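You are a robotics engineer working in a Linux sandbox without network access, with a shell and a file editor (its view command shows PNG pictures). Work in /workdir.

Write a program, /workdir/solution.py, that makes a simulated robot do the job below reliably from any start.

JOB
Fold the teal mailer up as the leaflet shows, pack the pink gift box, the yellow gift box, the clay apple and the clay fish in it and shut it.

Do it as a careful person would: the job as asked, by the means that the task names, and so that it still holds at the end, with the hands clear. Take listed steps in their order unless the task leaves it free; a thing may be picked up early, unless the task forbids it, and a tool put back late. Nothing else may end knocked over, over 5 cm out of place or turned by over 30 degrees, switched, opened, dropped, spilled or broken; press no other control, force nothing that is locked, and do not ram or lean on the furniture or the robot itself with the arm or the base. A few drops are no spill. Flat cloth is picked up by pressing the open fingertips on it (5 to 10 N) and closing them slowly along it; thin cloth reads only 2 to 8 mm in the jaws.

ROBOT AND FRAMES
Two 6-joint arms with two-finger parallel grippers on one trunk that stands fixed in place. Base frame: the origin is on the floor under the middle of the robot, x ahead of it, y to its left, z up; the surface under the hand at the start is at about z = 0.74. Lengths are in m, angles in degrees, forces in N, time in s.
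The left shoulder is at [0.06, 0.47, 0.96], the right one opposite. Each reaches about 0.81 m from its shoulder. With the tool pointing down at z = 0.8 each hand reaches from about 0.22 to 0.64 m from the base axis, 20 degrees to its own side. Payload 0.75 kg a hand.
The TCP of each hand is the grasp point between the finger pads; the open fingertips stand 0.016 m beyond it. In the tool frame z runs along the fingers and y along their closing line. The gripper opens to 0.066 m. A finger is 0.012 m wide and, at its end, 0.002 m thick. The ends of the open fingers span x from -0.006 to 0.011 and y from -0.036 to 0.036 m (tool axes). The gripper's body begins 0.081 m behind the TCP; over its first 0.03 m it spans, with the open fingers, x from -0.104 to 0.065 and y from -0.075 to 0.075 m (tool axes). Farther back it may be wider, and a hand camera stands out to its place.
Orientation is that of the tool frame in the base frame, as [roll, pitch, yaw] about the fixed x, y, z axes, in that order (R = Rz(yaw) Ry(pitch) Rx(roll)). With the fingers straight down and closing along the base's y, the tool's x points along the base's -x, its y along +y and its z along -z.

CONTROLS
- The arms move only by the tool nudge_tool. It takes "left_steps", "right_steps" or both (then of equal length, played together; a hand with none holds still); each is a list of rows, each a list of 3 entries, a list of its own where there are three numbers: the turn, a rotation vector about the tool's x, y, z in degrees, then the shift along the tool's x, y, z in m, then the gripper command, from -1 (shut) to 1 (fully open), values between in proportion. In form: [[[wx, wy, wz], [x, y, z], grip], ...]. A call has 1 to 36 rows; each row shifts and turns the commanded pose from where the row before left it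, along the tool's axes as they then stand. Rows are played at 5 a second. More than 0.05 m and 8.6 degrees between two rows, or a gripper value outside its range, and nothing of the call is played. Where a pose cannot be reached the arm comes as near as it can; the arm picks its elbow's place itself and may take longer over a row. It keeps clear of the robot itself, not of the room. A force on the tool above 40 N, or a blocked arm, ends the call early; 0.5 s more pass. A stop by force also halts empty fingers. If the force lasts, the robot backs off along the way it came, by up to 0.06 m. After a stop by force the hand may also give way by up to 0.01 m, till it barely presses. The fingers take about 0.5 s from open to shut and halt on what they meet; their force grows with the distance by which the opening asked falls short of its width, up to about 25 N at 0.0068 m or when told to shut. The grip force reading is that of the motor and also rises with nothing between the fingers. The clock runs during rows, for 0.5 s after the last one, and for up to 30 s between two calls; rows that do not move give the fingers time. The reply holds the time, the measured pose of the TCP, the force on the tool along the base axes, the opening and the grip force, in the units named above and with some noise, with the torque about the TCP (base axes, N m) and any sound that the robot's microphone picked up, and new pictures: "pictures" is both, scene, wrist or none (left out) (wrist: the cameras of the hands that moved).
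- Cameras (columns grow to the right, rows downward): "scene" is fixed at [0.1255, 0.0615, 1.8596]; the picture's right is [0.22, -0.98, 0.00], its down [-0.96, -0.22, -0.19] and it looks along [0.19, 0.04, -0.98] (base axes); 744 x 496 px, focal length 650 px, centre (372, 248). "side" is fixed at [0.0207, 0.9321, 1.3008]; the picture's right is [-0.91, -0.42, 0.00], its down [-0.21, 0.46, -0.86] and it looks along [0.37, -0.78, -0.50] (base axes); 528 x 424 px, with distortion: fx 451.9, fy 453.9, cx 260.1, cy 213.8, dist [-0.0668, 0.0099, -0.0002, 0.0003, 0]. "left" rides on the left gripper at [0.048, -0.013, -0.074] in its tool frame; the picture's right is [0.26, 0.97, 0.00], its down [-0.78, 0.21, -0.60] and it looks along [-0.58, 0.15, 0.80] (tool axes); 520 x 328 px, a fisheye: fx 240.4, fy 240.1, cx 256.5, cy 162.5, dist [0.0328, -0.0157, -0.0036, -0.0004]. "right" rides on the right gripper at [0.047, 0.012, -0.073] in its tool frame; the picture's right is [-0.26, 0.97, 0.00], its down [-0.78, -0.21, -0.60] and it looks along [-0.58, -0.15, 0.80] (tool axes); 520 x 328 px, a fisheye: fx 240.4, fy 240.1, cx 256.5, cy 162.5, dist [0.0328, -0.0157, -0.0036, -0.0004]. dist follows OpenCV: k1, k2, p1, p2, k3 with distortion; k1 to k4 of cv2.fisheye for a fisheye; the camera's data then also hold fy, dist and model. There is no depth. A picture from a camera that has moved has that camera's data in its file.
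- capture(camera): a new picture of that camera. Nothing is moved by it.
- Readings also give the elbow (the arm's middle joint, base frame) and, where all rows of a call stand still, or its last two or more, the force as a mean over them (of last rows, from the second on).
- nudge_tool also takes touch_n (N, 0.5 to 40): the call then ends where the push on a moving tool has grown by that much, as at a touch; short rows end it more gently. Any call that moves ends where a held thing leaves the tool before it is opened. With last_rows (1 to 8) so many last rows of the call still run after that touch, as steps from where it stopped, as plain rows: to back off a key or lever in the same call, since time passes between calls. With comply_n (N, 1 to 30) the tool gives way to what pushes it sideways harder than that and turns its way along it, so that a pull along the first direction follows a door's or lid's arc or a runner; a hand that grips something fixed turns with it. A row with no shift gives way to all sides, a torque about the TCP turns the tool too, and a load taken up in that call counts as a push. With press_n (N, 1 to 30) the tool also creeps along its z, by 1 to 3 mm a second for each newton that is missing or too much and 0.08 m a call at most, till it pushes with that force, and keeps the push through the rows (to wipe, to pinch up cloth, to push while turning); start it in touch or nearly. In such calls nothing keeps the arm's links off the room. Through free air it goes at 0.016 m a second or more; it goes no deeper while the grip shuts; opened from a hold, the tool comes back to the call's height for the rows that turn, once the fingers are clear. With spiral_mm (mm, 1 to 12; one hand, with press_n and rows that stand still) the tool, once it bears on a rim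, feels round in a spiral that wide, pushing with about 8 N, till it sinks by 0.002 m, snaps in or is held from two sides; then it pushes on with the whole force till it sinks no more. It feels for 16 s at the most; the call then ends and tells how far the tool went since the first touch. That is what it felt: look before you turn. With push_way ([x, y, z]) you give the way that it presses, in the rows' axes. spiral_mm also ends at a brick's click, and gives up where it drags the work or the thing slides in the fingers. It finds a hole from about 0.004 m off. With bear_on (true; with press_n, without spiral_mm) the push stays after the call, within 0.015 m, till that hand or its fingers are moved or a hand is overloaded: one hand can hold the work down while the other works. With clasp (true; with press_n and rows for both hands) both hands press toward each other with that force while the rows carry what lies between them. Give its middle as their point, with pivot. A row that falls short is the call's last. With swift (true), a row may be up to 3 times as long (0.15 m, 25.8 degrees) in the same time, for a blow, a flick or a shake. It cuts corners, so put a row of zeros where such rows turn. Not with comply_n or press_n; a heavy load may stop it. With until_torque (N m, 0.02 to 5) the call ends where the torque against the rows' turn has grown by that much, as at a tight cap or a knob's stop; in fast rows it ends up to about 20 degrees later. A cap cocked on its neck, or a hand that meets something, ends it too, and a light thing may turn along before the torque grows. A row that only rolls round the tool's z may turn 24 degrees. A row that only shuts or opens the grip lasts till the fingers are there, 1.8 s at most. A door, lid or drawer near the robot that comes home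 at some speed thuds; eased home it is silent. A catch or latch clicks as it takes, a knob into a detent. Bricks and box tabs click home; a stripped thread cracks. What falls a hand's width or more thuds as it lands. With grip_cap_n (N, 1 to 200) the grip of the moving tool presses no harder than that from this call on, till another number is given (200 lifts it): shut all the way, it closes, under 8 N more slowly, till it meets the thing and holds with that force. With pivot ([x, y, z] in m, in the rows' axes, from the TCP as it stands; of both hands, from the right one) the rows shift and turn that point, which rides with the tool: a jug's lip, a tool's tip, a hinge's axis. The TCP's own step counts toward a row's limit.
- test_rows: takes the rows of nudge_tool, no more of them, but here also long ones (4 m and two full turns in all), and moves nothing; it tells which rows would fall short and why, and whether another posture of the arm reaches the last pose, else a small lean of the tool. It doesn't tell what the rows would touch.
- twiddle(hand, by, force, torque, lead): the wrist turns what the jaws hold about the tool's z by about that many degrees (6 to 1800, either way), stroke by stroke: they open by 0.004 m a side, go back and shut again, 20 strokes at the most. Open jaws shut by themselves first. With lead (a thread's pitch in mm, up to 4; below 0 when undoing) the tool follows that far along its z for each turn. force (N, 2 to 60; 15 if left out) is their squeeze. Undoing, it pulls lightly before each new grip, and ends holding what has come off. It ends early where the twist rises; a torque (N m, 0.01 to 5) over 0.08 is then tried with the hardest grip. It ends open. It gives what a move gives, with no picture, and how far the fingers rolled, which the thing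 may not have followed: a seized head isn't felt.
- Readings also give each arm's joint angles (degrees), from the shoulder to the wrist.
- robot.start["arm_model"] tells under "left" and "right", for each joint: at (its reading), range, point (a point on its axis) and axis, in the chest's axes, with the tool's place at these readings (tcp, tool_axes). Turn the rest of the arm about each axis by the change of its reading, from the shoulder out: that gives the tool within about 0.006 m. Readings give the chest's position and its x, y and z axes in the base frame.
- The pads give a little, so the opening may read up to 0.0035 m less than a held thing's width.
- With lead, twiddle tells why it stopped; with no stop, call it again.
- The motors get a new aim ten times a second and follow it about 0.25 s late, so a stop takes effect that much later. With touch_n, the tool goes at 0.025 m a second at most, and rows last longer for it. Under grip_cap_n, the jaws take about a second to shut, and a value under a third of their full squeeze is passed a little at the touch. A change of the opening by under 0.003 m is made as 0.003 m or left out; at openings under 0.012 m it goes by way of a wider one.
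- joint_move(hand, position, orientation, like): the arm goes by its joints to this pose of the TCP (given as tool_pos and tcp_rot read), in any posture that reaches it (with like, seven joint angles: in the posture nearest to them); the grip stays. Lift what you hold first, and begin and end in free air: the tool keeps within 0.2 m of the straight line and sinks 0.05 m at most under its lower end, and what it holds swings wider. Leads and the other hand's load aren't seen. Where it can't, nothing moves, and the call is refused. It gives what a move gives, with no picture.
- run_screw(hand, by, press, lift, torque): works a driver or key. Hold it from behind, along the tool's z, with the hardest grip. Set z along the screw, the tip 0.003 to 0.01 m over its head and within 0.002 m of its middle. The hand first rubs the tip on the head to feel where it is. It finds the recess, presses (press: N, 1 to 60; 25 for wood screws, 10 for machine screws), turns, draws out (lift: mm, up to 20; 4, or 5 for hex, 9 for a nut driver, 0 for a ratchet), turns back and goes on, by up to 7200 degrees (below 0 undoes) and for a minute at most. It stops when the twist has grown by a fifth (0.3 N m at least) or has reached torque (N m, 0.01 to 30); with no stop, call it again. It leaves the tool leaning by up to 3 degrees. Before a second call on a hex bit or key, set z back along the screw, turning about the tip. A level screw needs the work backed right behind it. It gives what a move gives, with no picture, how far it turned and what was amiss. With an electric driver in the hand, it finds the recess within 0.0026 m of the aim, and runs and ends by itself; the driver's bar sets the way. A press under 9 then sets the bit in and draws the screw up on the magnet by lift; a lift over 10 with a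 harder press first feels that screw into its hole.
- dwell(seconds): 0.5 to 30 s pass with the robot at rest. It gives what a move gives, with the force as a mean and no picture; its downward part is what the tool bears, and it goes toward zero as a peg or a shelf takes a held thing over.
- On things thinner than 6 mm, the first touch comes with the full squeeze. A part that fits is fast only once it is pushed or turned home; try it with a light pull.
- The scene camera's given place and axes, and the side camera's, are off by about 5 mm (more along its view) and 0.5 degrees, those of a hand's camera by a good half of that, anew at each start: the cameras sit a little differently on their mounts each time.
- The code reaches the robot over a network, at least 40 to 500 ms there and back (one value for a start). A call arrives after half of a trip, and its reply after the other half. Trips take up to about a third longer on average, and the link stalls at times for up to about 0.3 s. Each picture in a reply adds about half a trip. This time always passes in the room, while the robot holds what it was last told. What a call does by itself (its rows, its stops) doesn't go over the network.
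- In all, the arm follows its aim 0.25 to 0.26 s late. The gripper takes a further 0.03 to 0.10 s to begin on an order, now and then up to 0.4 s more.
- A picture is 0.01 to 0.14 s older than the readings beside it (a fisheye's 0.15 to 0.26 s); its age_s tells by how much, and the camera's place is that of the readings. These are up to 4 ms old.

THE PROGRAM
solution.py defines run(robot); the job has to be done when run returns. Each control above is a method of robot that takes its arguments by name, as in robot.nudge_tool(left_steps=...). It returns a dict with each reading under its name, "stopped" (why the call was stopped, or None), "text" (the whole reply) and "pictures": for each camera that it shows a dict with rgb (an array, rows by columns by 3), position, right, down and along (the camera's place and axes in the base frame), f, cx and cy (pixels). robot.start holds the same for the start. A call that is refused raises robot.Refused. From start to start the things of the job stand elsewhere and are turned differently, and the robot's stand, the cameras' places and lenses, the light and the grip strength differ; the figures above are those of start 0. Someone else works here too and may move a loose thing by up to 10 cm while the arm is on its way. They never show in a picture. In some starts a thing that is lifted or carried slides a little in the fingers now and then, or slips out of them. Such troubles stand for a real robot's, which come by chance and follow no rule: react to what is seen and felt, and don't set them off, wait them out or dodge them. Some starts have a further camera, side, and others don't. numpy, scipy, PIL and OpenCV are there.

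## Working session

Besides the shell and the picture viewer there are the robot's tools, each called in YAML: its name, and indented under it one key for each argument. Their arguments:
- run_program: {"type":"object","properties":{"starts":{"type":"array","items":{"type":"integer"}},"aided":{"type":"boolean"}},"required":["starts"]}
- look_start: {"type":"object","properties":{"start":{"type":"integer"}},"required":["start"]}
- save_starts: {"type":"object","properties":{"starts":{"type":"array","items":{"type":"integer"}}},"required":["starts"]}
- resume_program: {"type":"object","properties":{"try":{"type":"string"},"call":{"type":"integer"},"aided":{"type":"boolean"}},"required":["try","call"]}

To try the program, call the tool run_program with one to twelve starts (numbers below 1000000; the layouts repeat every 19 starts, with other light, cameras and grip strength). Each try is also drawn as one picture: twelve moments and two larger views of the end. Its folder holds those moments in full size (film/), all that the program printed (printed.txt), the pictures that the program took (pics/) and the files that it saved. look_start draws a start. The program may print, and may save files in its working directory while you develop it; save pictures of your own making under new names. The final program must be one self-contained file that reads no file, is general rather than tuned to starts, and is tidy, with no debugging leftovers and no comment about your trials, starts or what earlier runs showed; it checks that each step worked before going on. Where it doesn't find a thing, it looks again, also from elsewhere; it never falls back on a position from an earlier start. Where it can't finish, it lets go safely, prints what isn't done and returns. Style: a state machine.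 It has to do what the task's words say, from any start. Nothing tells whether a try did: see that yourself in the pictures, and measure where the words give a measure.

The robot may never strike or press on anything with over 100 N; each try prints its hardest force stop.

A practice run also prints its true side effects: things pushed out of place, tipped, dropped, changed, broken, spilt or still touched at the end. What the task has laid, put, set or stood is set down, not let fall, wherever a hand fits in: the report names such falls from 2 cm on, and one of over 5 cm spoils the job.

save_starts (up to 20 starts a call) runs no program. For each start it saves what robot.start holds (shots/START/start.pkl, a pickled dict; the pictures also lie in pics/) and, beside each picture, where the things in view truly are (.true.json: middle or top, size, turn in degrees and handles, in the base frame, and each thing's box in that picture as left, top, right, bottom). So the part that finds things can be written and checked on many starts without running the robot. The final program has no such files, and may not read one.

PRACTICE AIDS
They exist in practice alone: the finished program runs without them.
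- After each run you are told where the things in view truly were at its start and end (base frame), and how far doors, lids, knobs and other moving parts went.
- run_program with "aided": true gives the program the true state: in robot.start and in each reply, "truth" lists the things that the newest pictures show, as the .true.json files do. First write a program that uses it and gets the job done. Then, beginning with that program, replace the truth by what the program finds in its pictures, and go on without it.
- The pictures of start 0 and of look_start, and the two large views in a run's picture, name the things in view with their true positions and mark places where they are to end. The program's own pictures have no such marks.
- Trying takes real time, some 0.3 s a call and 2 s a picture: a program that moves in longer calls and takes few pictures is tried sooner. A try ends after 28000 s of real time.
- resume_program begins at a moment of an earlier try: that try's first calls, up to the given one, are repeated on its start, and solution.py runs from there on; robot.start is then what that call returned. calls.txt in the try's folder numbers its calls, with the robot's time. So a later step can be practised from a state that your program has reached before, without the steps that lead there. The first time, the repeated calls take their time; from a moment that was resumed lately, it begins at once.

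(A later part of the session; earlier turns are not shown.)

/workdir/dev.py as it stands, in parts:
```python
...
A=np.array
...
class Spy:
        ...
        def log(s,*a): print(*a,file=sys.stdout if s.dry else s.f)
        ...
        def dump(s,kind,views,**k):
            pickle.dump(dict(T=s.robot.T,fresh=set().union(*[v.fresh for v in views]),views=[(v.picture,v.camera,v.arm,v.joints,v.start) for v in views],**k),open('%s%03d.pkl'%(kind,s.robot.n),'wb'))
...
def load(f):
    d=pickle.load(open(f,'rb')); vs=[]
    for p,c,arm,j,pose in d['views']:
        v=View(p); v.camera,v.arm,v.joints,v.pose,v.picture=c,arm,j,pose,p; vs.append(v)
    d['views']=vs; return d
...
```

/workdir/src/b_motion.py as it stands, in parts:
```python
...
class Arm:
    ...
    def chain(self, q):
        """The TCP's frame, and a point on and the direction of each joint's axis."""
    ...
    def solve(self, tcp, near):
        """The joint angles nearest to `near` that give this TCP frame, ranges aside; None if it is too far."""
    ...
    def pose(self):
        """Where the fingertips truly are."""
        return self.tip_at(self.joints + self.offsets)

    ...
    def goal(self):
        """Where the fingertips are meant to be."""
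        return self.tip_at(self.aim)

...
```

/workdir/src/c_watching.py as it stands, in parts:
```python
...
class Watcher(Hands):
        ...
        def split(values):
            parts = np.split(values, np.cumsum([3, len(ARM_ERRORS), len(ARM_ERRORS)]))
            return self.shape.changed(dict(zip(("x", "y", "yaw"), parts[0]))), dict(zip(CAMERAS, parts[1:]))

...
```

```bash
cd /workdir && cat > t20.py <<'E'
from dev import *
import sys,re
np.set_printoptions(precision=1,suppress=True,linewidth=200)
run=glob.glob('/workdir/runs/%s*'%sys.argv[1])[0]; s=int(sys.argv[2]); lo,hi=int(sys.argv[3]),int(sys.argv[4])
H=pickle.load(open(run+'/hist.pkl','rb')); calls={int(l.split()[0]):l.split()[3] for l in open(run+'/calls.txt') if l.split()[0].isdigit() and len(l.split())>3}
tags={int(l.split()[0]):l.split()[1] for l in open(run+'/log.txt') if l[0].isdigit() and ':' in l.split()[1]}
prev=None
for n in sorted(H):
    a=pickle.loads(H[n])[1]['arms'][s]
    if calls.get(n)=='nudge_tool' and prev is not None and np.abs(a.aim-prev).max()>.01 and lo<=n<=hi:
        q=a.solve(a.command,a.joints)
        print(n,tags.get(n),'q',a.joints.round().astype(int)[[1,2,4]],'mv',(a.aim-prev).round().astype(int),'res',(a.joints-q-SAG),'e',(a.pose.origin-a.goal.origin).round().astype(int),'z%.0f'%(a.goal.origin[2]-TABLE),'P' if np.any(a.push) else '')
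    prev=a.aim
E
python3 t20.py 081_start0 1 0 90
```

```text
1 survey:63 q [-19 122  77] mv [-67 -56  66   0 -11 -66] res [-0.8 -0.4  0.4  1.4 -0.4 -1.3] e [0 2 0] z240 
5 gauge:101 q [11 94 61] mv [ 48  29 -28  17 -16 -48] res [-0.1  0.8  0.3 -0.1  0.2  0. ] e [-1 -2 -8] z230 
8 gauge:101 q [ 19 126  44] mv [-19   8  32  67 -16 -81] res [-0.1  0.7 -0.3 -0.9 -0.4  0.6] e [ 1 -2 -6] z110 
11 gauge:101 q [39 68 74] mv [ 20  21 -58 -74  29  31] res [-0.1  0.9  0.2 -0.4  0.3  0.2] e [ -1  -5 -10] z120 
14 gauge:101 q [27 85 65] mv [ 12 -12  17 -11  -8 110] res [-0.1  1.2 -0.3 -0.4 -0.  -0. ] e [ 2 -1 -8] z140 
17 gauge:101 q [24 99 43] mv [  4  -3  14  -5 -22  77] res [-0.2  0.9  0.1 -0.4 -0.   0.1] e [ 1 -3 -9] z110 
20 gauge:101 q [42 75 84] mv [ -42   18  -23   59   41 -115] res [-0.   0.8  0.2 -0.3 -0.1  0.4] e [-1 -2 -8] z150 
23 gauge:101 q [  8 121  50] mv [  9 -34  46  10 -34   9] res [-0.3  0.7 -0.4 -0.6 -0.1  0.3] e [ 3 -2 -4] z180 
27 seek:143 q [-19 122  77] mv [-33 -26   1 -64  27  16] res [-0.  -0.1 -0.1 -0.2  0.1  0.1] e [ 0 -1  1] z240 
29 hover:89 q [  4 123  55] mv [ 30  22   1   0 -23   4] res [-0.2  0.9  0.2 -0.2  0.   0. ] e [-2 -3 -6] z125 
30 hover:90 q [ 11 126  44] mv [  0   7   3   0 -11   0] res [-0.1  0.6 -0.1 -0.3  0.1 -0.1] e [-1 -2 -3] z70 
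32 pick:105 q [ 20 127  34] mv [  0   9   1   0 -10   0] res [-0.1  0.6 -0.  -0.3  0.1 -0. ] e [-1 -2 -3] z14 
33 pick:108 q [ 22 127  32] mv [ 0  2  0  0 -2  0] res [-0.2  0.6 -0.1 -0.3  0.2 -0.1] e [-1 -2 -3] z4 
35 pick:112 q [ 15 127  39] mv [ 0 -6 -1  0  7  0] res [-0.2  0.   0.2 -0.3  0.3 -0. ] e [-2 -3 -1] z42 
36 park:145 q [  8 138  34] mv [-15  -7  11   0  -5  11] res [ 0.4  0.  -0.1 -0.8  0.1  0.9] e [1 0 0] z42 
37 set_down:125 q [ 14 139  29] mv [ 0  5  1  0 -6  0] res [ 0.3  0.   0.3 -0.8  0.3  0.8] e [-4 -1 -1] z16 
38 set_down:127 q [ 17 139  26] mv [ 0  3  0  0 -3  0] res [ 0.2  0.4  0.  -0.9  0.4  0.9] e [-4 -1 -2] z4 P
40 set_down:131 q [ -6 133  53] mv [  0 -22  -6   0  27   0] res [ 0.1 -0.1  0.  -0.3  0.3  0.1] e [-1 -1  0] z125 
42 hover:89 q [34 75 72] mv [ 22  39 -58   0  19 -23] res [-0.   0.7  0.1 -0.3  0.2 -0.1] e [-2 -3 -6] z125 
43 hover:90 q [39 78 64] mv [ 0  4  4  0 -8  0] res [-0.   1.1 -0.5 -0.2  0.4 -0. ] e [-1 -2 -7] z70 
45 pick:105 q [45 80 57] mv [ 0  6  1  0 -7  0] res [-0.   1.  -0.2 -0.5  0.4  0.2] e [-2 -3 -7] z14 
46 pick:108 q [45 80 56] mv [ 0  1  0  0 -1  0] res [-0.1  0.6 -0.3 -0.4  0.4 -0.1] e [ 0 -2 -4] z4 
48 pick:112 q [42 79 61] mv [ 0 -4  0  0  5  0] res [-0.1  1.4 -0.4 -0.2  0.4 -0. ] e [ -2  -3 -10] z42 
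49 park:145 q [ 27 107  47] mv [-26 -15  28   0 -13 -41] res [ 0.1  0.7 -0.  -0.3 -0.2  0.4] e [-1  0 -5] z42 
50 set_down:125 q [ 30 107  44] mv [ 0  3  0  0 -4  0] res [ 0.1  0.8 -0.1 -0.4  0.2  0.5] e [-3 -1 -6] z16 
51 set_down:127 q [ 32 107  42] mv [ 0  2  0  0 -2  0] res [ 0.1  0.4 -0.2 -0.4  0.2  0.4] e [-1 -1 -3] z4 P
53 set_down:131 q [ 18 103  61] mv [  0 -14  -5   0  19   0] res [ 0.1  0.7 -0.1 -0.4  0.2  0.1] e [-2 -1 -5] z125 
55 slide_blan:190 q [26 99 35] mv [ 47   8  -3  30 -26  85] res [-0.1  1.  -0.1 -0.7  0.2  0.5] e [ 0 -3 -9] z113 
56 slide_blan:191 q [ 38 101  24] mv [  0  12   2  16 -11 -18] res [-0.3  0.9 -0.1 -0.8  0.4  0.2] e [ 0 -5 -9] z14 
57 slide_blan:192 q [ 38 101  23] mv [ 0  2  0  3 -1 -3] res [ 0.  -0.3 -0.1  0.  -0.1 -0.1] e [0 0 0] z3 
59 withdraw:89 q [ 26 108  28] mv [ -3 -12   7  -7   5   6] res [-0.1 -0.1 -0.3 -0.4  0.3  0.3] e [1 0 2] z67 
60 withdraw:89 q [ 19 106  35] mv [ 0 -7 -2 -9  7 11] res [ 0.1 -0.5  0.4 -0.8  0.1  1. ] e [-1 -3  1] z125 
63 recover:94 q [  6 123  51] mv [-22 -13  17  31  16 -49] res [ 0.1 -0.8  0.4  0.4 -0.1 -0.2] e [-1  0  4] z180 
69 slide_blan:190 q [25 99 35] mv [ 25  18 -23 -33 -16  54] res [-0.2  0.6  0.2 -0.8  0.1  0.2] e [ 0 -4 -8] z113 
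70 slide_blan:191 q [ 38 101  24] mv [  0  12   2  16 -11 -18] res [-0.2  0.7  0.  -0.8 -0.   0.4] e [ 1 -4 -7] z14 
71 slide_blan:192 q [ 38 101  23] mv [ 0  2  0  2 -1 -3] res [-0.3 -0.9 -0.3  0.   0.  -0.1] e [ 2 -3 -1] z3 P
73 slide_blan:193 q [40 97 42] mv [-36   1  -3  -2  19 -29] res [ 1.  -0.5 -1.2 -0.1  0.9  0.5] e [-4  8  0] z3 P
74 slide_blan:194 q [28 95 53] mv [  0 -13  -2  -9  11  13] res [-0.1  0.9 -0.5 -0.5  0.2 -0. ] e [ 1 -1 -6] z113 
75 slide_blan:196 q [  5 124  70] mv [-18 -22  29  16  16 -33] res [-0.1  0.6 -0.5 -0.1  0.1 -0.3] e [ 2 -1 -1] z180 
79 crease_lid:137 q [ -3 135  44] mv [ 10  -7  11 -11 -25 -46] res [-0.1  0.2 -0.4 -0.1 -0.  -0.5] e [3 0 1] z130 
80 crease_lid:138 q [44 73 54] mv [  7  45 -61  -9   9  19] res [-0.3  1.4 -1.2 -0.6  0.9  0.1] e [ 1 -3 -8] z77 
82 crease_lid:139 q [50 74 47] mv [ 0  7  1  4 -7 -6] res [-0.3 -0.2 -0.8  0.1  0.6  0.4] e [ 2 -1  2] z7 P
85 crease_lid:140 q [49 77 45] mv [ 1 -1  2  1 -1  0] res [-3.8 -0.5 -1.  -0.4 -1.2 -1.2] e [ 6 -5  1] z7 P
86 crease_lid:141 q [37 83 51] mv [  1 -13   6  -4   5   6] res [-3.2  0.5 -0.9 -1.  -0.3 -0.4] e [ 1 -5 -8] z92 P
87 crease_lid:142 q [41 71 59] mv [ -2   3 -12  -3   8   3] res [-0.1  1.4 -0.5 -0.   0.5 -0.6] e [ -1  -1 -11] z119 
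88 crease_lid:143 q [ -2 135  44] mv [ -7 -42  64  11 -15 -22] res [ 0.   0.4 -0.3  0.  -0.4 -0.2] e [ 3  0 -1] z130 
89 crease_lid:144 q [42 75 97] mv [ -8  44 -60   5  53  42] res [ 0.1  0.9 -0.4 -0.   0.1  0.2] e [ 0  1 -5] z150 
```

```bash
cd /workdir && cat > t21.py <<'E'
from dev import *
import sys,re
np.set_printoptions(precision=2,suppress=True,linewidth=200)
def grav(a,q):
    tcp,P,L=a.chain(q); z=tcp.axes[:,2]
    M=[(0.8,P[1]+(P[2]-P[1])*.7,1),(0.8,P[2]+(P[3]-P[2])*.55,2),(0.9,P[3]+z*100,5)]
    return A([sum(np.cross(p-P[j],-UP*9.81*m)@L[j] for m,p,k in M if j<=k) for j in range(6)])
ALL=[]
for run in sorted(glob.glob('/workdir/runs/%s*'%sys.argv[1])):
  H=pickle.load(open(run+'/hist.pkl','rb')); calls={int(l.split()[0]):l.split()[3] for l in open(run+'/calls.txt') if l.split()[0].isdigit() and len(l.split())>3}
  S={n:pickle.loads(H[n])[1] for n in H}
  for s in(1,-1):
    prev=None; seg=[]; segs=[]
    for n in sorted(calls):
        if calls[n]=='joint_move':
            if seg: segs.append(seg)
            seg=[]
        if n not in S: continue
        a=S[n]['arms'][s]
        if calls[n]=='nudge_tool' and prev is not None and np.abs(a.aim-prev).max()>3 and not np.any(a.push) and a.goal.origin[2]>TABLE+100 and not S[n]['adrift'] and n>2 and abs(a.joints[4])>25:
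            q=a.solve(a.command,a.joints); seg.append((n,a.joints-q,np.degrees(grav(a,a.joints)/STIFFNESS),np.sign(a.aim-prev)*(np.abs(a.aim-prev)>2),a.joints))
        prev=a.aim
    segs.append(seg)
    for seg in segs:
        if len(seg)<12: continue
        R,G,D=(A([x[i] for x in seg]) for i in(1,2,3)); o=''
        for j in(1,2,4):
            X=np.c_[np.ones(len(R)),G[:,j],D[:,j]]; c=np.linalg.lstsq(X,R[:,j],rcond=None)[0]; o+=' | j%d mean%.2f sd%.2f fit%s sd%.2f'%(j,R[:,j].mean(),R[:,j].std(),c,(R[:,j]-X@c).std())
        print(run[-7:],s,seg[0][0],len(seg),o); ALL.append((run,s,seg))
print(A([x[2] for r,s,seg in ALL for x in seg]).mean(0),A([x[2] for r,s,seg in ALL for x in seg]).std(0))
pickle.dump(ALL,open('/tmp/all.pkl','wb'))
E
python3 t21.py 081
```

```text
_start0 1 5 13  | j1 mean1.00 sd0.37 fit[-0.03  0.73 -0.  ] sd0.24 | j2 mean0.04 sd0.23 fit[-0.44  0.58 -0.15] sd0.17 | j4 mean0.20 sd0.20 fit[0.24 2.05 0.12] sd0.09
_start0 1 69 38  | j1 mean0.96 sd0.28 fit[0.71 0.19 0.09] sd0.25 | j2 mean-0.03 sd0.32 fit[-0.54  0.76 -0.07] sd0.30 | j4 mean0.08 sd0.23 fit[ 0.04 -0.37  0.13] sd0.19
_start0 -1 69 37  | j1 mean0.73 sd0.25 fit[-0.05  0.56  0.02] sd0.17 | j2 mean0.24 sd0.24 fit[-0.43  0.95  0.02] sd0.23 | j4 mean-0.02 sd0.21 fit[-0.08 -0.85  0.05] sd0.19
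_start1 1 5 25  | j1 mean0.73 sd0.38 fit[-0.2   0.73  0.1 ] sd0.22 | j2 mean-0.02 sd0.22 fit[ 0.15 -0.23 -0.07] sd0.21 | j4 mean0.09 sd0.27 fit[0.15 0.76 0.16] sd0.21
_start1 1 170 44  | j1 mean0.86 sd0.27 fit[0.48 0.28 0.14] sd0.17 | j2 mean-0.09 sd0.26 fit[ 0.6  -0.99 -0.12] sd0.23 | j4 mean0.21 sd0.29 fit[0.4  2.43 0.11] sd0.19
_start1 1 422 29  | j1 mean0.20 sd0.31 fit[-0.17  0.28  0.04] sd0.28 | j2 mean0.54 sd0.35 fit[ 0.62 -0.05 -0.25] sd0.27 | j4 mean-0.05 sd0.19 fit[0.   0.48 0.  ] sd0.18
_start1 -1 5 24  | j1 mean0.87 sd0.33 fit[-0.18  0.76  0.01] sd0.20 | j2 mean0.05 sd0.22 fit[ 0.81 -1.04 -0.17] sd0.16 | j4 mean0.15 sd0.23 fit[0.2  1.86 0.16] sd0.11
_start1 -1 170 47  | j1 mean0.59 sd0.28 fit[0.03 0.4  0.07] sd0.22 | j2 mean-0.16 sd0.24 fit[-0.75  0.86 -0.01] sd0.24 | j4 mean-0.07 sd0.23 fit[-0.06 -0.    0.12] sd0.20
_start1 -1 422 25  | j1 mean0.33 sd0.38 fit[-0.79  0.81  0.02] sd0.25 | j2 mean0.30 sd0.26 fit[ 0.05  0.36 -0.1 ] sd0.23 | j4 mean-0.19 sd0.21 fit[-0.16  0.63  0.1 ] sd0.19
_start2 1 5 13  | j1 mean0.57 sd0.42 fit[-0.58  0.89  0.13] sd0.21 | j2 mean0.23 sd0.22 fit[-0.62  1.14 -0.02] sd0.19 | j4 mean0.16 sd0.28 fit[0.2  1.36 0.17] sd0.21
_start2 1 96 41  | j1 mean0.85 sd0.30 fit[0.33 0.38 0.06] sd0.25 | j2 mean-0.12 sd0.25 fit[-0.74  0.9   0.03] sd0.25 | j4 mean0.21 sd0.19 fit[ 0.19 -0.22  0.08] sd0.18
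_start2 1 397 29  | j1 mean0.46 sd0.32 fit[-0.18  0.45  0.02] sd0.27 | j2 mean0.48 sd0.23 fit[ 0.17  0.47 -0.09] sd0.19 | j4 mean-0.34 sd0.27 fit[-0.41 -0.44  0.08] sd0.25
_start2 -1 5 13  | j1 mean0.72 sd0.45 fit[0.18 0.45 0.28] sd0.24 | j2 mean0.16 sd0.16 fit[-0.18  0.46 -0.03] sd0.15 | j4 mean-0.01 sd0.27 fit[0.08 2.03 0.15] sd0.15
_start2 -1 96 45  | j1 mean-0.02 sd0.33 fit[-0.11  0.08  0.17] sd0.27 | j2 mean0.32 sd0.25 fit[-0.72  1.49 -0.04] sd0.22 | j4 mean-0.37 sd0.20 fit[-0.4  -0.32  0.06] sd0.19
_start2 -1 313 13  | j1 mean0.29 sd0.23 fit[-0.28  0.41  0.07] sd0.16 | j2 mean0.09 sd0.19 fit[ 0.15 -0.07 -0.13] sd0.15 | j4 mean-0.03 sd0.23 fit[0.17 1.89 0.15] sd0.15
_start2 -1 397 24  | j1 mean0.09 sd0.45 fit[-1.14  0.89 -0.11] sd0.34 | j2 mean0.36 sd0.25 fit[-0.08  0.65 -0.02] sd0.24 | j4 mean-0.46 sd0.27 fit[-0.42  0.8   0.16] sd0.23
_start4 1 5 15  | j1 mean0.74 sd0.41 fit[-0.37  0.83  0.1 ] sd0.21 | j2 mean-0.08 sd0.26 fit[ 0.21 -0.39 -0.13] sd0.23 | j4 mean0.24 sd0.29 fit[0.3  3.18 0.06] sd0.17
_start4 1 88 51  | j1 mean0.65 sd0.28 fit[0.12 0.39 0.08] sd0.21 | j2 mean0.21 sd0.19 fit[ 0.28 -0.11 -0.07] sd0.18 | j4 mean-0.08 sd0.20 fit[-0.02  0.68  0.09] sd0.17
_start4 1 406 35  | j1 mean0.20 sd0.41 fit[-1.    0.82 -0.  ] sd0.28 | j2 mean0.46 sd0.34 fit[ 0.96 -0.74 -0.06] sd0.32 | j4 mean-0.27 sd0.34 fit[-0.13  1.34  0.1 ] sd0.29
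_start4 -1 88 55  | j1 mean0.58 sd0.26 fit[-0.06  0.46  0.02] sd0.21 | j2 mean-0.17 sd0.30 fit[-0.14 -0.03 -0.07] sd0.30 | j4 mean0.32 sd0.25 fit[ 0.21 -1.39  0.07] sd0.21
_start4 -1 406 28  | j1 mean0.46 sd0.27 fit[-0.35  0.61  0.02] sd0.16 | j2 mean0.19 sd0.29 fit[-0.51  1.06 -0.03] sd0.25 | j4 mean-0.09 sd0.27 fit[-0.2  -0.88  0.  ] sd0.25
_start6 1 5 25  | j1 mean0.51 sd0.34 fit[-0.22  0.75  0.06] sd0.17 | j2 mean-0.01 sd0.30 fit[-0.3   0.35 -0.09] sd0.27 | j4 mean0.14 sd0.19 fit[0.18 1.44 0.06] sd0.14
_start6 -1 5 30  | j1 mean0.67 sd0.26 fit[-0.21  0.84 -0.02] sd0.15 | j2 mean-0.03 sd0.23 fit[ 0.68 -1.03 -0.09] sd0.22 | j4 mean0.21 sd0.24 fit[0.26 1.78 0.08] sd0.20
_start7 1 5 13  | j1 mean0.73 sd0.29 fit[0.22 0.45 0.16] sd0.18 | j2 mean0.11 sd0.16 fit[-0.27  0.54 -0.02] sd0.15 | j4 mean0.20 sd0.22 fit[0.3  1.44 0.17] sd0.11
_start7 1 96 44  | j1 mean0.70 sd0.26 fit[0.31 0.29 0.06] sd0.22 | j2 mean0.11 sd0.27 fit[-0.92  1.5  -0.03] sd0.24 | j4 mean0.37 sd0.24 fit[0.43 0.65 0.07] sd0.23
_start7 -1 5 13  | j1 mean0.85 sd0.29 fit[0.27 0.45 0.15] sd0.17 | j2 mean0.23 sd0.13 fit[-0.15  0.52 -0.01] sd0.12 | j4 mean0.06 sd0.20 fit[0.12 1.5  0.05] sd0.15
_start7 -1 96 45  | j1 mean0.79 sd0.27 fit[-0.01  0.57  0.03] sd0.19 | j2 mean-0.18 sd0.25 fit[ 1.1  -1.79 -0.02] sd0.23 | j4 mean0.16 sd0.28 fit[0.33 2.15 0.13] sd0.20
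[ 0.    1.34  0.7  -0.21 -0.08 -0.  ] [0.   0.34 0.09 0.14 0.09 0.  ]
```

```bash
cd /workdir && cat > t22.py <<'E'
from dev import *
np.set_printoptions(precision=2,suppress=True,linewidth=200)
ALL=pickle.load(open('/tmp/all.pkl','rb')); arms=pickle.loads(list(pickle.load(open('/workdir/runs/081_start0/hist.pkl','rb')).values())[5])[1]['arms']
def feats(a,q,j):
    tcp,P,L=a.chain(q); f=lambda p:np.degrees(np.cross(p-P[j],-UP)@L[j]/STIFFNESS[j])
    return [f(P[2])*(j<2),f(P[3])*(j<3),f(tcp(TIP))]
for j in range(6):
  for cols in([],[3],[1,3],[2,3],[0,1,3],[0,2,3],[0,1,2,3]):
    X=[];Y=[]
    for r,s,seg in ALL:
        x=A([feats(arms[s],e[4],j)+[e[3][j]] for e in seg]); y=A([e[1][j] for e in seg]); X.append(x-x.mean(0)); Y.append(y-y.mean())
    X=np.vstack(X)[:,cols]; Y=np.concatenate(Y); c=np.linalg.lstsq(X,Y,rcond=None)[0] if cols else np.zeros(0)
    if j in(1,2) or cols in([],[3],[2,3]): print(j,cols,c,'sd %.3f'%(Y-X@c).std())
E
python3 t22.py
```

```text
0 [] [] sd 0.167
0 [3] [-0.07] sd 0.155
0 [2, 3] [ 0.   -0.07] sd 0.155
1 [] [] sd 0.313
1 [3] [0.14] sd 0.281
1 [1, 3] [9.46 0.06] sd 0.246
1 [2, 3] [10.32  0.08] sd 0.240
1 [0, 1, 3] [9.14 2.89 0.05] sd 0.240
1 [0, 2, 3] [6.75 6.05 0.05] sd 0.234
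1 [0, 1, 2, 3] [ 7.21 -0.61  6.25  0.05] sd 0.234
2 [] [] sd 0.259
2 [3] [-0.07] sd 0.250
2 [1, 3] [ 0.99 -0.07] sd 0.250
2 [2, 3] [ 2.92 -0.07] sd 0.249
2 [0, 1, 3] [ 0.    0.99 -0.07] sd 0.250
2 [0, 2, 3] [ 0.    2.92 -0.07] sd 0.249
2 [0, 1, 2, 3] [ 0.   -0.9   3.14 -0.07] sd 0.249
3 [] [] sd 0.283
3 [3] [0.07] sd 0.276
3 [2, 3] [0.34 0.07] sd 0.276
4 [] [] sd 0.243
4 [3] [0.09] sd 0.229
4 [2, 3] [2.39 0.1 ] sd 0.223
5 [] [] sd 0.350
5 [3] [-0.] sd 0.350
5 [2, 3] [-13.88  -0.01] sd 0.342
```

```bash
cd /workdir && awk '$1>=221 && $1<=236' runs/081_start0/log.txt | cut -c1-260; echo; grep -a -B7 -A1 "slip_under.*STOPPED" runs/081_start4/log.txt | cut -c1-260;  echo; grep -a -A4 "slip_under:2[0-9][0-9]" runs/081_start[127]/log.txt | grep -a slip_under | cut -c10-200
```

```text
221 fold_ears:224 R[240,-30,177] e[0,0,-3] F[-1,3,-2] w64 L[-243,-30,178] e[-3,0,-2] F[0,4,-2] w64  
224 LOOK fold_ears:224 391 -2 -88.9 K=68 F=75 lbe=93 lfe=81 L=13 rbe=91 rfe=78 rw=9 mis0.01 
224 ===== ('bend_side', -1) t=644
225 hold_wall:102 R[242,-21,124] e[2,-1,-6] F[1,0,-3] w61  
226 hold_wall:103 R[50,-69,91] e[4,-4,-9] F[4,-2,-2] w61  
227 hold_wall:104 R[49,-62,27] e[3,-3,-6] F[3,-3,-1] w61  
228 hold_wall:105 R[49,-59,3] e[3,0,-6] F[-1,2,0] w12  
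229 hold_wall:106 R[49,-59,4] e[3,0,-5] F[-3,3,0] w2  
230 hold_wall:107 R[49,-59,3] e[3,0,-6] F[3,-2,21] w2  
231 bend_side:254 L[-243,-20,127] e[-3,0,-3] F[1,-1,-2] w64  
232 slip_under:239 L[-220,-5,31] e[-4,-2,-3] F[0,-1,-2] w64 R[49,-61,36] e[3,-2,-7] F[1,0,-1] w2  
233 slip_under:240 L[-205,6,26] e[0,0,0] F[0,-1,1] w66 ['stopped in row 7 (left hand): the force on the tool passed its limit at 42 N (the readings are from after the stop); the commanded pose is now the measured one'] STOPPED
234 withdraw:83 R[331,-52,36] e[0,0,0] F[-2,-2,-2] w16 L[393,203,26] e[0,0,0] F[1,0,-4] w66  
235 withdraw:89 R[331,-66,104] e[-1,0,-1] F[4,1,-1] w16  
236 withdraw:89 R[330,-67,125] e[-2,-1,0] F[-1,0,-1] w16  

328 hold_wall:103 L[-50,-66,95] e[-4,-1,-5] F[-5,-4,-1] w60  
329 hold_wall:104 L[-48,-58,29] e[-2,1,-4] F[-3,-2,-1] w60  
330 hold_wall:105 L[-49,-58,4] e[-3,1,-5] F[0,-1,-1] w12  
331 hold_wall:106 L[-49,-58,5] e[-3,1,-4] F[0,1,-1] w2  
332 hold_wall:107 L[-49,-58,4] e[-3,1,-5] F[5,3,17] w2  
333 bend_side:254 R[242,-20,126] e[2,0,-4] F[0,0,-2] w64  
334 slip_under:239 R[216,-4,29] e[1,-1,-5] F[0,1,-3] w64 L[-51,-60,35] e[-5,-1,-8] F[-1,-1,-3] w2  
335 slip_under:240 R[209,1,24] e[0,0,0] F[12,-10,15] w64 ['stopped in row 6 (right hand): the force on the tool passed its limit at 46 N (the readings are from after the stop); the commanded pose is now the measured one'] STOPPED
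PRINT bend_side was interrupted: stopped in row 6 (right hand): the force on the tool passed its limit at 46 N (the readings are from after the stop); the commanded pose is now the measured one

start1/log.txt:287 slip_under:239 L[-214,-3,32] e[2,0,-2] F[-1,-2,-1] w64 R[49,-59,34] e[3,0,-9] F[-5,4,-2] w2  
start1/log.txt:288 slip_under:240 L[-175,3,24] e[-6,6,-2] F[-4,1,0] w65  
start1/log.txt:289 slip_under:241 R[50,-60,4] e[4,-1,-5] F[6,-4,1] w2  
start1/log.txt:290 slip_under:242 R[50,-60,4] e[4,-1,-5] F[-2,1,25] w2  
start1/log.txt:371 slip_under:239 R[218,-4,31] e[2,-1,-4] F[0,1,-2] w64 L[-46,-58,36] e[0,1,-7] F[3,1,-2] w2  
start1/log.txt:372 slip_under:240 R[171,-6,23] e[2,-3,-3] F[0,-2,0] w64  
start1/log.txt:373 slip_under:241 L[-46,-57,6] e[0,2,-3] F[-4,-2,0] w2  
start1/log.txt:374 slip_under:242 L[-46,-57,6] e[0,2,-3] F[5,4,21] w2  
start2/log.txt:258 slip_under:239 L[-217,-2,33] e[-2,1,-1] F[0,1,-4] w66 R[48,-59,37] e[2,0,-6] F[-1,1,-3] w2  
start2/log.txt:259 slip_under:240 L[-175,1,24] e[-5,4,-2] F[-2,-1,-1] w66  
start2/log.txt:260 slip_under:241 R[49,-59,6] e[3,0,-3] F[5,-4,1] w2  
start2/log.txt:261 slip_under:242 R[49,-59,6] e[3,0,-3] F[-4,3,22] w2  
start2/log.txt:346 slip_under:239 R[215,-4,32] e[0,-1,-2] F[-1,-2,-1] w65 L[-51,-59,36] e[-5,0,-7] F[-4,-3,-2] w2  
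start2/log.txt:347 slip_under:240 R[170,-3,24] e[0,0,-2] F[3,-3,0] w65  
start2/log.txt:348 slip_under:241 L[-49,-58,5] e[-3,1,-4] F[0,1,0] w2  
start2/log.txt:349 slip_under:242 L[-50,-58,4] e[-4,1,-5] F[1,1,17] w2  
start7/log.txt:257 slip_under:239 L[-215,-3,31] e[0,0,-3] F[0,4,-3] w66 R[52,-62,36] e[6,-3,-7] F[-4,3,-2] w2  
start7/log.txt:258 slip_under:240 L[-175,-1,24] e[-5,2,-2] F[-1,0,-2] w66  
start7/log.txt:259 slip_under:241 R[53,-60,7] e[7,-1,-2] F[3,-1,1] w2  
start7/log.txt:260 slip_under:242 R[53,-60,6] e[7,-1,-3] F[0,1,19] w2  
```

```bash
cd /workdir && grep -a "slip_under\|raise_side" runs/07[2-9]*/log.txt | grep -a "|" | cut -c6-230 | head -20; python3 - <<'E'
from dev import *
for r in ('072','073','074','076'):
  for run in glob.glob('/workdir/runs/%s*'%r):
    H=pickle.load(open(run+'/hist.pkl','rb'))
    for n in sorted(H):
        T=pickle.loads(H[n])[0]; m=T.get('teal mailer')
        if m and m['centre'][2]>.750: print(run[-10:],n,np.round(A(m['centre'])*1e3),m['tilt'],[(k,round(T[k]['centre'][2]*1e3-740),round(T[k]['now'])) for k in('left inner','right inner','left outer','right outer')])
E
```

```text
072_start10/log.txt:238 raise_side:221 L[-239,-18,133] e[1,2,3] F[1,0,0] w66 | M[402,-1,741] y-87 t0 K=83 F=90 lfe=84 rbe=89 rfe=85 rw=8  
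072_start10/log.txt:241 raise_side:222 L[-213,0,35] e[2,3,1] F[0,0,0] w66 R[46,-57,41] e[0,2,-2] F[-1,2,-2] w2 | M[399,-2,757] y-88 t15 K=78 F=75 lfe=84 rbe=89 rfe=85  
072_start10/log.txt:244 raise_side:223 L[-174,4,26] e[-5,7,0] F[-3,0,-1] w66 | M[402,-5,757] y-88 t15 F=75 lbe=91 lfe=84 lo=2 rbe=89 rfe=85  
072_start10/log.txt:247 raise_side:224 R[47,-54,10] e[1,5,1] F[-1,3,0] w2 | M[404,-3,742] y-88 t0 F=90 lbe=91 lfe=84 li=3 lo=6 lt=3 rbe=89 rfe=85  
072_start10/log.txt:250 raise_side:225 R[47,-54,9] e[1,5,0] F[-2,2,20] w2 | M[404,-3,742] y-88 t0 F=89 lbe=91 lfe=84 li=3 lo=7 lt=4 rbe=89 rfe=85  
072_start10/log.txt:253 raise_side:226 L[-80,-2,112] e[3,1,1] F[-1,0,-2] w66 | M[404,-3,742] y-88 t0 F=89 lbe=91 lfe=89 li=4 lo=81 lt=5 lw=2 rbe=89 rfe=85  
072_start10/log.txt:256 raise_side:228 L[-52,-1,91] e[1,2,-1] F[1,2,6] w65 | M[404,-3,741] y-88 t0 F=89 lbe=99 lfe=90 li=16 lo=90 lt=70 lw=2 L=10 rfe=85  
072_start10/log.txt:259 raise_side:229 L[-45,0,74] e[-1,3,9] F[-3,-6,16] w65 | M[404,-3,741] y-88 t0 F=89 lbe=96 lfe=104 li=57 lo=91 lt=68 lw=2 L=10 rfe=85  
072_start10/log.txt:262 raise_side:231 L[-239,-18,133] e[1,2,3] F[1,0,-1] w66 | M[405,-4,741] y-89 t0 K=79 F=89 lfe=86 li=28 lt=37 rbe=89 rfe=85  
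72_start10 102 [370. -90. 782.] 43 [('left inner', 2, 0), ('right inner', 2, 0), ('left outer', 42, 0), ('right outer', 42, 0)]
72_start10 103 [370. -90. 782.] 43 [('left inner', 2, 0), ('right inner', 2, 0), ('left outer', 42, 0), ('right outer', 42, 0)]
72_start10 104 [385. -90. 755.] 13 [('left inner', 2, 0), ('right inner', 2, 0), ('left outer', 15, 1), ('right outer', 15, 1)]
72_start10 241 [399.  -2. 757.] 15 [('left inner', 18, 0), ('right inner', 2, 0), ('left outer', 18, 0), ('right outer', 18, 0)]
72_start10 242 [399.  -2. 757.] 15 [('left inner', 18, 0), ('right inner', 2, 0), ('left outer', 18, 0), ('right outer', 18, 0)]
72_start10 243 [399.  -2. 757.] 15 [('left inner', 18, 0), ('right inner', 2, 0), ('left outer', 18, 0), ('right outer', 18, 0)]
72_start10 244 [402.  -5. 757.] 15 [('left inner', 20, 0), ('right inner', 2, 0), ('left outer', 18, 2), ('right outer', 18, 0)]
72_start10 245 [402.  -5. 757.] 15 [('left inner', 20, 0), ('right inner', 2, 0), ('left outer', 18, 2), ('right outer', 18, 0)]
72_start10 246 [402.  -5. 757.] 15 [('left inner', 20, 0), ('right inner', 2, 0), ('left outer', 18, 2), ('right outer', 18, 0)]
73_start10 102 [370. -90. 782.] 43 [('left inner', 2, 0), ('right inner', 2, 0), ('left outer', 42, 0), ('right outer', 42, 0)]
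73_start10 103 [370. -90. 782.] 43 [('left inner', 2, 0), ('right inner', 2, 0), ('left outer', 42, 0), ('right outer', 42, 0)]
73_start10 104 [385. -90. 755.] 13 [('left inner', 2, 0), ('right inner', 2, 0), ('left outer', 15, 1), ('right outer', 15, 1)]
73_start10 241 [399.  -2. 757.] 15 [('left inner', 18, 0), ('right inner', 2, 0), ('left outer', 18, 0), ('right outer', 18, 0)]
73_start10 242 [399.  -2. 757.] 15 [('left inner', 18, 0), ('right inner', 2, 0), ('left outer', 18, 0), ('right outer', 18, 0)]
73_start10 243 [399.  -2. 757.] 15 [('left inner', 18, 0), ('right inner', 2, 0), ('left outer', 18, 0), ('right outer', 18, 0)]
73_start10 244 [402.  -5. 757.] 15 [('left inner', 20, 0), ('right inner', 2, 0), ('left outer', 18, 2), ('right outer', 18, 0)]
73_start10 245 [402.  -5. 757.] 15 [('left inner', 20, 0), ('right inner', 2, 0), ('left outer', 18, 2), ('right outer', 18, 0)]
73_start10 246 [402.  -5. 757.] 15 [('left inner', 20, 0), ('right inner', 2, 0), ('left outer', 18, 2), ('right outer', 18, 0)]
74_start10 102 [370. -90. 782.] 43 [('left inner', 2, 0), ('right inner', 2, 0), ('left outer', 42, 0), ('right outer', 42, 0)]
74_start10 103 [370. -90. 782.] 43 [('left inner', 2, 0), ('right inner', 2, 0), ('left outer', 42, 0), ('right outer', 42, 0)]
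74_start10 104 [385. -90. 755.] 13 [('left inner', 2, 0), ('right inner', 2, 0), ('left outer', 15, 1), ('right outer', 15, 1)]
74_start10 241 [399.  -2. 757.] 15 [('left inner', 18, 0), ('right inner', 2, 0), ('left outer', 18, 0), ('right outer', 18, 0)]
74_start10 242 [399.  -2. 757.] 15 [('left inner', 18, 0), ('right inner', 2, 0), ('left outer', 18, 0), ('right outer', 18, 0)]
74_start10 243 [399.  -2. 757.] 15 [('left inner', 18, 0), ('right inner', 2, 0), ('left outer', 18, 0), ('right outer', 18, 0)]
74_start10 244 [402.  -5. 757.] 15 [('left inner', 20, 0), ('right inner', 2, 0), ('left outer', 18, 2), ('right outer', 18, 0)]
74_start10 245 [402.  -5. 757.] 15 [('left inner', 20, 0), ('right inner', 2, 0), ('left outer', 18, 2), ('right outer', 18, 0)]
74_start10 246 [402.  -5. 757.] 15 [('left inner', 20, 0), ('right inner', 2, 0), ('left outer', 18, 2), ('right outer', 18, 0)]
76_start13 96 [ 361. -102.  781.] 41 [('left inner', 2, 0), ('right inner', 2, 0), ('left outer', 41, 0), ('right outer', 41, 0)]
76_start13 97 [ 360. -102.  781.] 42 [('left inner', 2, 0), ('right inner', 2, 0), ('left outer', 41, 0), ('right outer', 41, 0)]
76_start13 98 [ 374. -102.  754.] 12 [('left inner', 2, 0), ('right inner', 2, 0), ('left outer', 14, 1), ('right outer', 15, 1)]
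76_start13 221 [399.  -4. 756.] 14 [('left inner', 17, 0), ('right inner', 2, 0), ('left outer', 16, 0), ('right outer', 17, 0)]
76_start13 222 [399.  -5. 757.] 14 [('left inner', 19, 0), ('right inner', 2, 0), ('left outer', 17, 2), ('right outer', 17, 0)]
```

```bash
cd /workdir && awk '$1>=121 && $1<=136 || /TRUE/ && NR>100 && NR<125' runs/081_start1/log.txt | cut -c1-230; grep -a "slip_under:1" runs/081_start*/log.txt | cut -c10-120
```

```text
121 crease_fro:160 R[240,-29,179] e[0,1,-1] F[0,2,-2] w66 L[-240,-29,175] e[0,1,-5] F[1,4,-2] w66  
124 LOOK crease_fro:160 392 -97 -90.9 F=14 L=11 mis0.00 
      TRUE M[392, -97, 742] y-91 t0 rw=1 t=290
124 ===== ('lift_lid',) t=290
125 slip_under:148 R[241,-20,127] e[1,0,-3] F[-1,3,-4] w66 L[-243,-22,122] e[-3,-2,-8] F[-2,-3,-1] w50  
126 slip_under:149 L[2,-30,87] e[-3,-4,-12] F[-5,-3,0] w50  
127 slip_under:149 R[131,185,32] e[2,-2,-8] F[0,-2,-1] w66 L[4,-22,7] e[-1,-2,-8] F[-4,-3,3] w50  
128 slip_under:149 L[7,-20,6] e[2,0,2] F[-2,-2,13] w50  
129 slip_under:149 L[7,-20,6] e[0,0,0] F[-7,-5,28] w50  
130 slip_under:150 R[122,200,26] e[29,13,-1] F[9,-9,10] w65  
131 lift_lid:165 R[92,184,31] e[0,0,0] F[2,-10,3] w66 ['stopped in row 6 (left hand): the force on the tool passed its limit at 40 N (the readings are from after the stop); the commanded pose is now the measured one'] STOPPED
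132 withdraw:83 R[576,-192,31] e[1,-1,0] F[-5,-1,1] w66 L[373,-104,7] e[0,0,0] F[2,-2,-2] w64  
133 withdraw:89 R[574,-247,73] e[0,-2,-4] F[5,0,-2] w66  
134 withdraw:89 R[574,-247,120] e[0,-2,-5] F[1,1,-1] w66  
135 withdraw:89 L[373,-63,63] e[-1,0,-1] F[0,1,-2] w64  
136 withdraw:89 L[372,-63,123] e[-1,0,-2] F[0,-1,-3] w64  
start0/log.txt:96 slip_under:148 R[241,-17,125] e[1,3,-5] F[-1,4,-4] w66 L[-240,-21,124] e[0,-1,-6] F[1,1,-1] w
start0/log.txt:97 slip_under:149 L[8,-94,92] e[-2,-2,-7] F[-8,-5,0] w24  
start0/log.txt:98 slip_under:149 R[129,187,33] e[1,0,-7] F[0,0,0] w66 L[10,-88,11] e[0,-2,-4] F[-2,-1,2] w24  
start0/log.txt:99 slip_under:149 L[14,-85,11] e[4,1,7] F[-6,-4,16] w24  
start0/log.txt:100 slip_under:149 L[15,-85,11] e[0,0,0] F[2,1,30] w24  
start0/log.txt:101 slip_under:150 R[116,203,27] e[23,16,1] F[11,-8,13] w66  
start0/log.txt:114 slip_under:148 R[240,-19,125] e[0,1,-5] F[-1,0,-2] w66 L[-243,-21,123] e[-3,-1,-7] F[-1,-2,-
start0/log.txt:115 slip_under:149 L[1,-28,89] e[-4,-2,-10] F[-2,-3,1] w49  
start0/log.txt:116 slip_under:149 R[129,186,33] e[0,-1,-7] F[0,2,0] w66 L[5,-20,11] e[0,0,-4] F[-3,-3,2] w49  
start0/log.txt:117 slip_under:149 L[8,-18,11] e[3,2,7] F[-5,-4,15] w49  
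start0/log.txt:118 slip_under:149 L[8,-18,10] e[0,0,0] F[-1,-2,29] w49  
start0/log.txt:119 slip_under:150 R[116,204,27] e[24,17,1] F[8,-3,8] w66  
start1/log.txt:107 slip_under:148 R[241,-20,127] e[1,0,-3] F[-1,2,-2] w66 L[-243,-21,122] e[-3,-1,-8] F[1,0,-3]
start1/log.txt:108 slip_under:149 L[7,-93,88] e[-3,-1,-11] F[1,0,0] w24  
start1/log.txt:109 slip_under:149 R[131,184,31] e[2,-3,-9] F[0,-2,0] w66 L[8,-89,6] e[-2,-3,-9] F[-5,-4,2] w24 
start1/log.txt:110 slip_under:149 L[11,-87,6] e[1,-1,2] F[-11,-5,13] w24  
start1/log.txt:111 slip_under:149 L[11,-87,6] e[0,0,0] F[0,-1,28] w23  
start1/log.txt:112 slip_under:150 R[123,200,26] e[31,13,-1] F[9,-10,11] w65  
start1/log.txt:125 slip_under:148 R[241,-20,127] e[1,0,-3] F[-1,3,-4] w66 L[-243,-22,122] e[-3,-2,-8] F[-2,-3,-
start1/log.txt:126 slip_under:149 L[2,-30,87] e[-3,-4,-12] F[-5,-3,0] w50  
start1/log.txt:127 slip_under:149 R[131,185,32] e[2,-2,-8] F[0,-2,-1] w66 L[4,-22,7] e[-1,-2,-8] F[-4,-3,3] w50
start1/log.txt:128 slip_under:149 L[7,-20,6] e[2,0,2] F[-2,-2,13] w50  
start1/log.txt:129 slip_under:149 L[7,-20,6] e[0,0,0] F[-7,-5,28] w50  
start1/log.txt:130 slip_under:150 R[122,200,26] e[29,13,-1] F[9,-9,10] w65  
start1/log.txt:152 slip_under:148 R[239,-20,128] e[-1,0,-2] F[0,4,-2] w66 L[-244,-20,124] e[-4,0,-6] F[1,2,-1] 
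start1/log.txt:153 slip_under:149 L[0,-25,90] e[-5,1,-9] F[-2,-2,1] w50  
start1/log.txt:154 slip_under:149 R[130,184,33] e[2,-3,-7] F[1,-2,0] w66 L[1,-20,7] e[-4,0,-8] F[-3,-2,1] w50  
start1/log.txt:155 slip_under:149 L[6,-16,6] e[1,4,2] F[2,4,12] w50  
start1/log.txt:156 slip_under:149 L[6,-16,6] e[0,0,0] F[1,1,30] w50  
start1/log.txt:157 slip_under:150 R[120,199,26] e[27,12,0] F[10,-9,10] w66  
start1/log.txt:170 slip_under:148 R[240,-21,126] e[0,-1,-4] F[0,4,-2] w66 L[-242,-19,127] e[-2,1,-3] F[1,0,-2] 
start1/log.txt:171 slip_under:149 L[3,-25,93] e[-2,1,-6] F[1,0,0] w51  
start1/log.txt:172 slip_under:149 R[131,183,30] e[3,-4,-10] F[1,-5,0] w66 L[3,-21,8] e[-2,-1,-7] F[-1,-2,-1] w5
start1/log.txt:173 slip_under:149 L[7,-18,6] e[2,2,2] F[-1,0,11] w51  
start1/log.txt:174 slip_under:149 L[7,-18,6] e[0,0,0] F[-3,-3,26] w51  
start1/log.txt:175 slip_under:150 R[123,199,26] e[31,12,0] F[9,-2,11] w65  
start2/log.txt:123 slip_under:148 R[240,-18,128] e[0,2,-2] F[0,4,-1] w66 L[-242,-19,127] e[-2,1,-3] F[-1,-1,-3]
start2/log.txt:124 slip_under:149 L[8,-91,93] e[-2,1,-6] F[-8,-5,-1] w24  
start2/log.txt:125 slip_under:149 R[130,185,34] e[1,-2,-6] F[1,-1,0] w66 L[7,-84,7] e[-3,2,-8] F[-1,-1,-1] w24 
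start2/log.txt:126 slip_under:149 L[10,-82,5] e[0,4,1] F[-8,-5,10] w24  
start2/log.txt:127 slip_under:149 L[9,-82,5] e[0,0,0] F[-5,-3,28] w23  
start2/log.txt:128 slip_under:150 R[100,194,26] e[7,7,0] F[2,3,2] w66  
start2/log.txt:141 slip_under:148 R[239,-20,128] e[-1,0,-2] F[0,0,-1] w66 L[-243,-20,128] e[-3,0,-2] F[0,0,-1] 
start2/log.txt:142 slip_under:149 L[3,-25,92] e[-2,1,-7] F[-4,-4,-1] w50  
start2/log.txt:143 slip_under:149 R[130,187,33] e[1,0,-8] F[-1,5,-1] w66 L[3,-19,10] e[-2,1,-5] F[2,0,0] w50  
start2/log.txt:144 slip_under:149 L[5,-16,6] e[0,4,2] F[-5,-4,11] w50  
start2/log.txt:145 slip_under:149 L[5,-16,6] e[0,0,0] F[5,5,29] w50  
start2/log.txt:146 slip_under:150 R[119,202,26] e[26,15,0] F[9,-3,9] w65  
start4/log.txt:114 slip_under:148 R[240,-20,128] e[0,0,-2] F[-1,2,-3] w66 L[-243,-18,128] e[-3,2,-2] F[-1,-1,-4
start4/log.txt:115 slip_under:149 L[6,-91,97] e[-4,1,-2] F[-10,-6,-1] w24  
start4/log.txt:116 slip_under:149 R[130,185,33] e[1,-2,-7] F[1,-4,1] w66 L[6,-86,9] e[-4,0,-6] F[1,1,-2] w24  
start4/log.txt:117 slip_under:149 L[9,-85,5] e[-1,1,1] F[-4,-1,8] w24  
start4/log.txt:118 slip_under:149 L[9,-84,4] e[0,0,0] F[2,1,23] w23  
start4/log.txt:119 slip_under:150 R[122,201,28] e[29,14,1] F[12,-10,12] w66  
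start4/log.txt:132 slip_under:148 R[240,-20,128] e[0,0,-2] F[-1,0,-3] w66 L[-242,-19,128] e[-2,1,-2] F[0,0,-1] 
start4/log.txt:133 slip_under:149 L[2,-27,97] e[-3,-1,-2] F[-4,-3,0] w50  
start4/log.txt:134 slip_under:149 R[131,185,33] e[2,-2,-7] F[1,-5,1] w66 L[4,-21,10] e[-1,-1,-5] F[6,5,-2] w50 
start4/log.txt:135 slip_under:149 L[5,-20,5] e[0,0,1] F[-3,-4,8] w50  
start4/log.txt:136 slip_under:149 L[5,-19,5] e[0,0,0] F[10,8,24] w50  
start4/log.txt:137 slip_under:150 R[122,201,28] e[29,14,1] F[12,-8,12] w65  
start7/log.txt:122 slip_under:148 R[243,-20,127] e[3,0,-3] F[-1,2,-2] w66 L[-241,-19,126] e[-1,1,-4] F[0,1,-1] 
start7/log.txt:123 slip_under:149 L[9,-91,96] e[-1,1,-3] F[3,2,2] w24  
start7/log.txt:124 slip_under:149 R[132,185,32] e[3,-2,-9] F[0,-1,0] w66 L[8,-87,7] e[-2,-1,-8] F[-4,-1,-1] w24
start7/log.txt:125 slip_under:149 L[12,-85,6] e[2,1,2] F[-5,-3,8] w24  
start7/log.txt:126 slip_under:149 L[12,-85,6] e[0,0,0] F[3,2,27] w24  
start7/log.txt:127 slip_under:150 R[124,201,27] e[31,14,1] F[10,-2,12] w65  
start7/log.txt:140 slip_under:148 R[241,-21,126] e[1,-1,-4] F[-1,0,-2] w66 L[-239,-20,126] e[1,0,-4] F[1,2,-1] 
start7/log.txt:141 slip_under:149 L[5,-27,94] e[0,-1,-5] F[-4,-3,0] w49  
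start7/log.txt:142 slip_under:149 R[131,182,33] e[3,-5,-8] F[-1,7,-2] w66 L[4,-19,8] e[-1,1,-7] F[0,-1,-1] w49 
start7/log.txt:143 slip_under:149 L[8,-18,7] e[3,2,3] F[-6,-4,13] w49  
start7/log.txt:144 slip_under:149 L[8,-17,6] e[0,0,0] F[-6,-4,32] w49  
start7/log.txt:145 slip_under:150 R[123,201,27] e[30,14,1] F[9,-8,11] w65  
```

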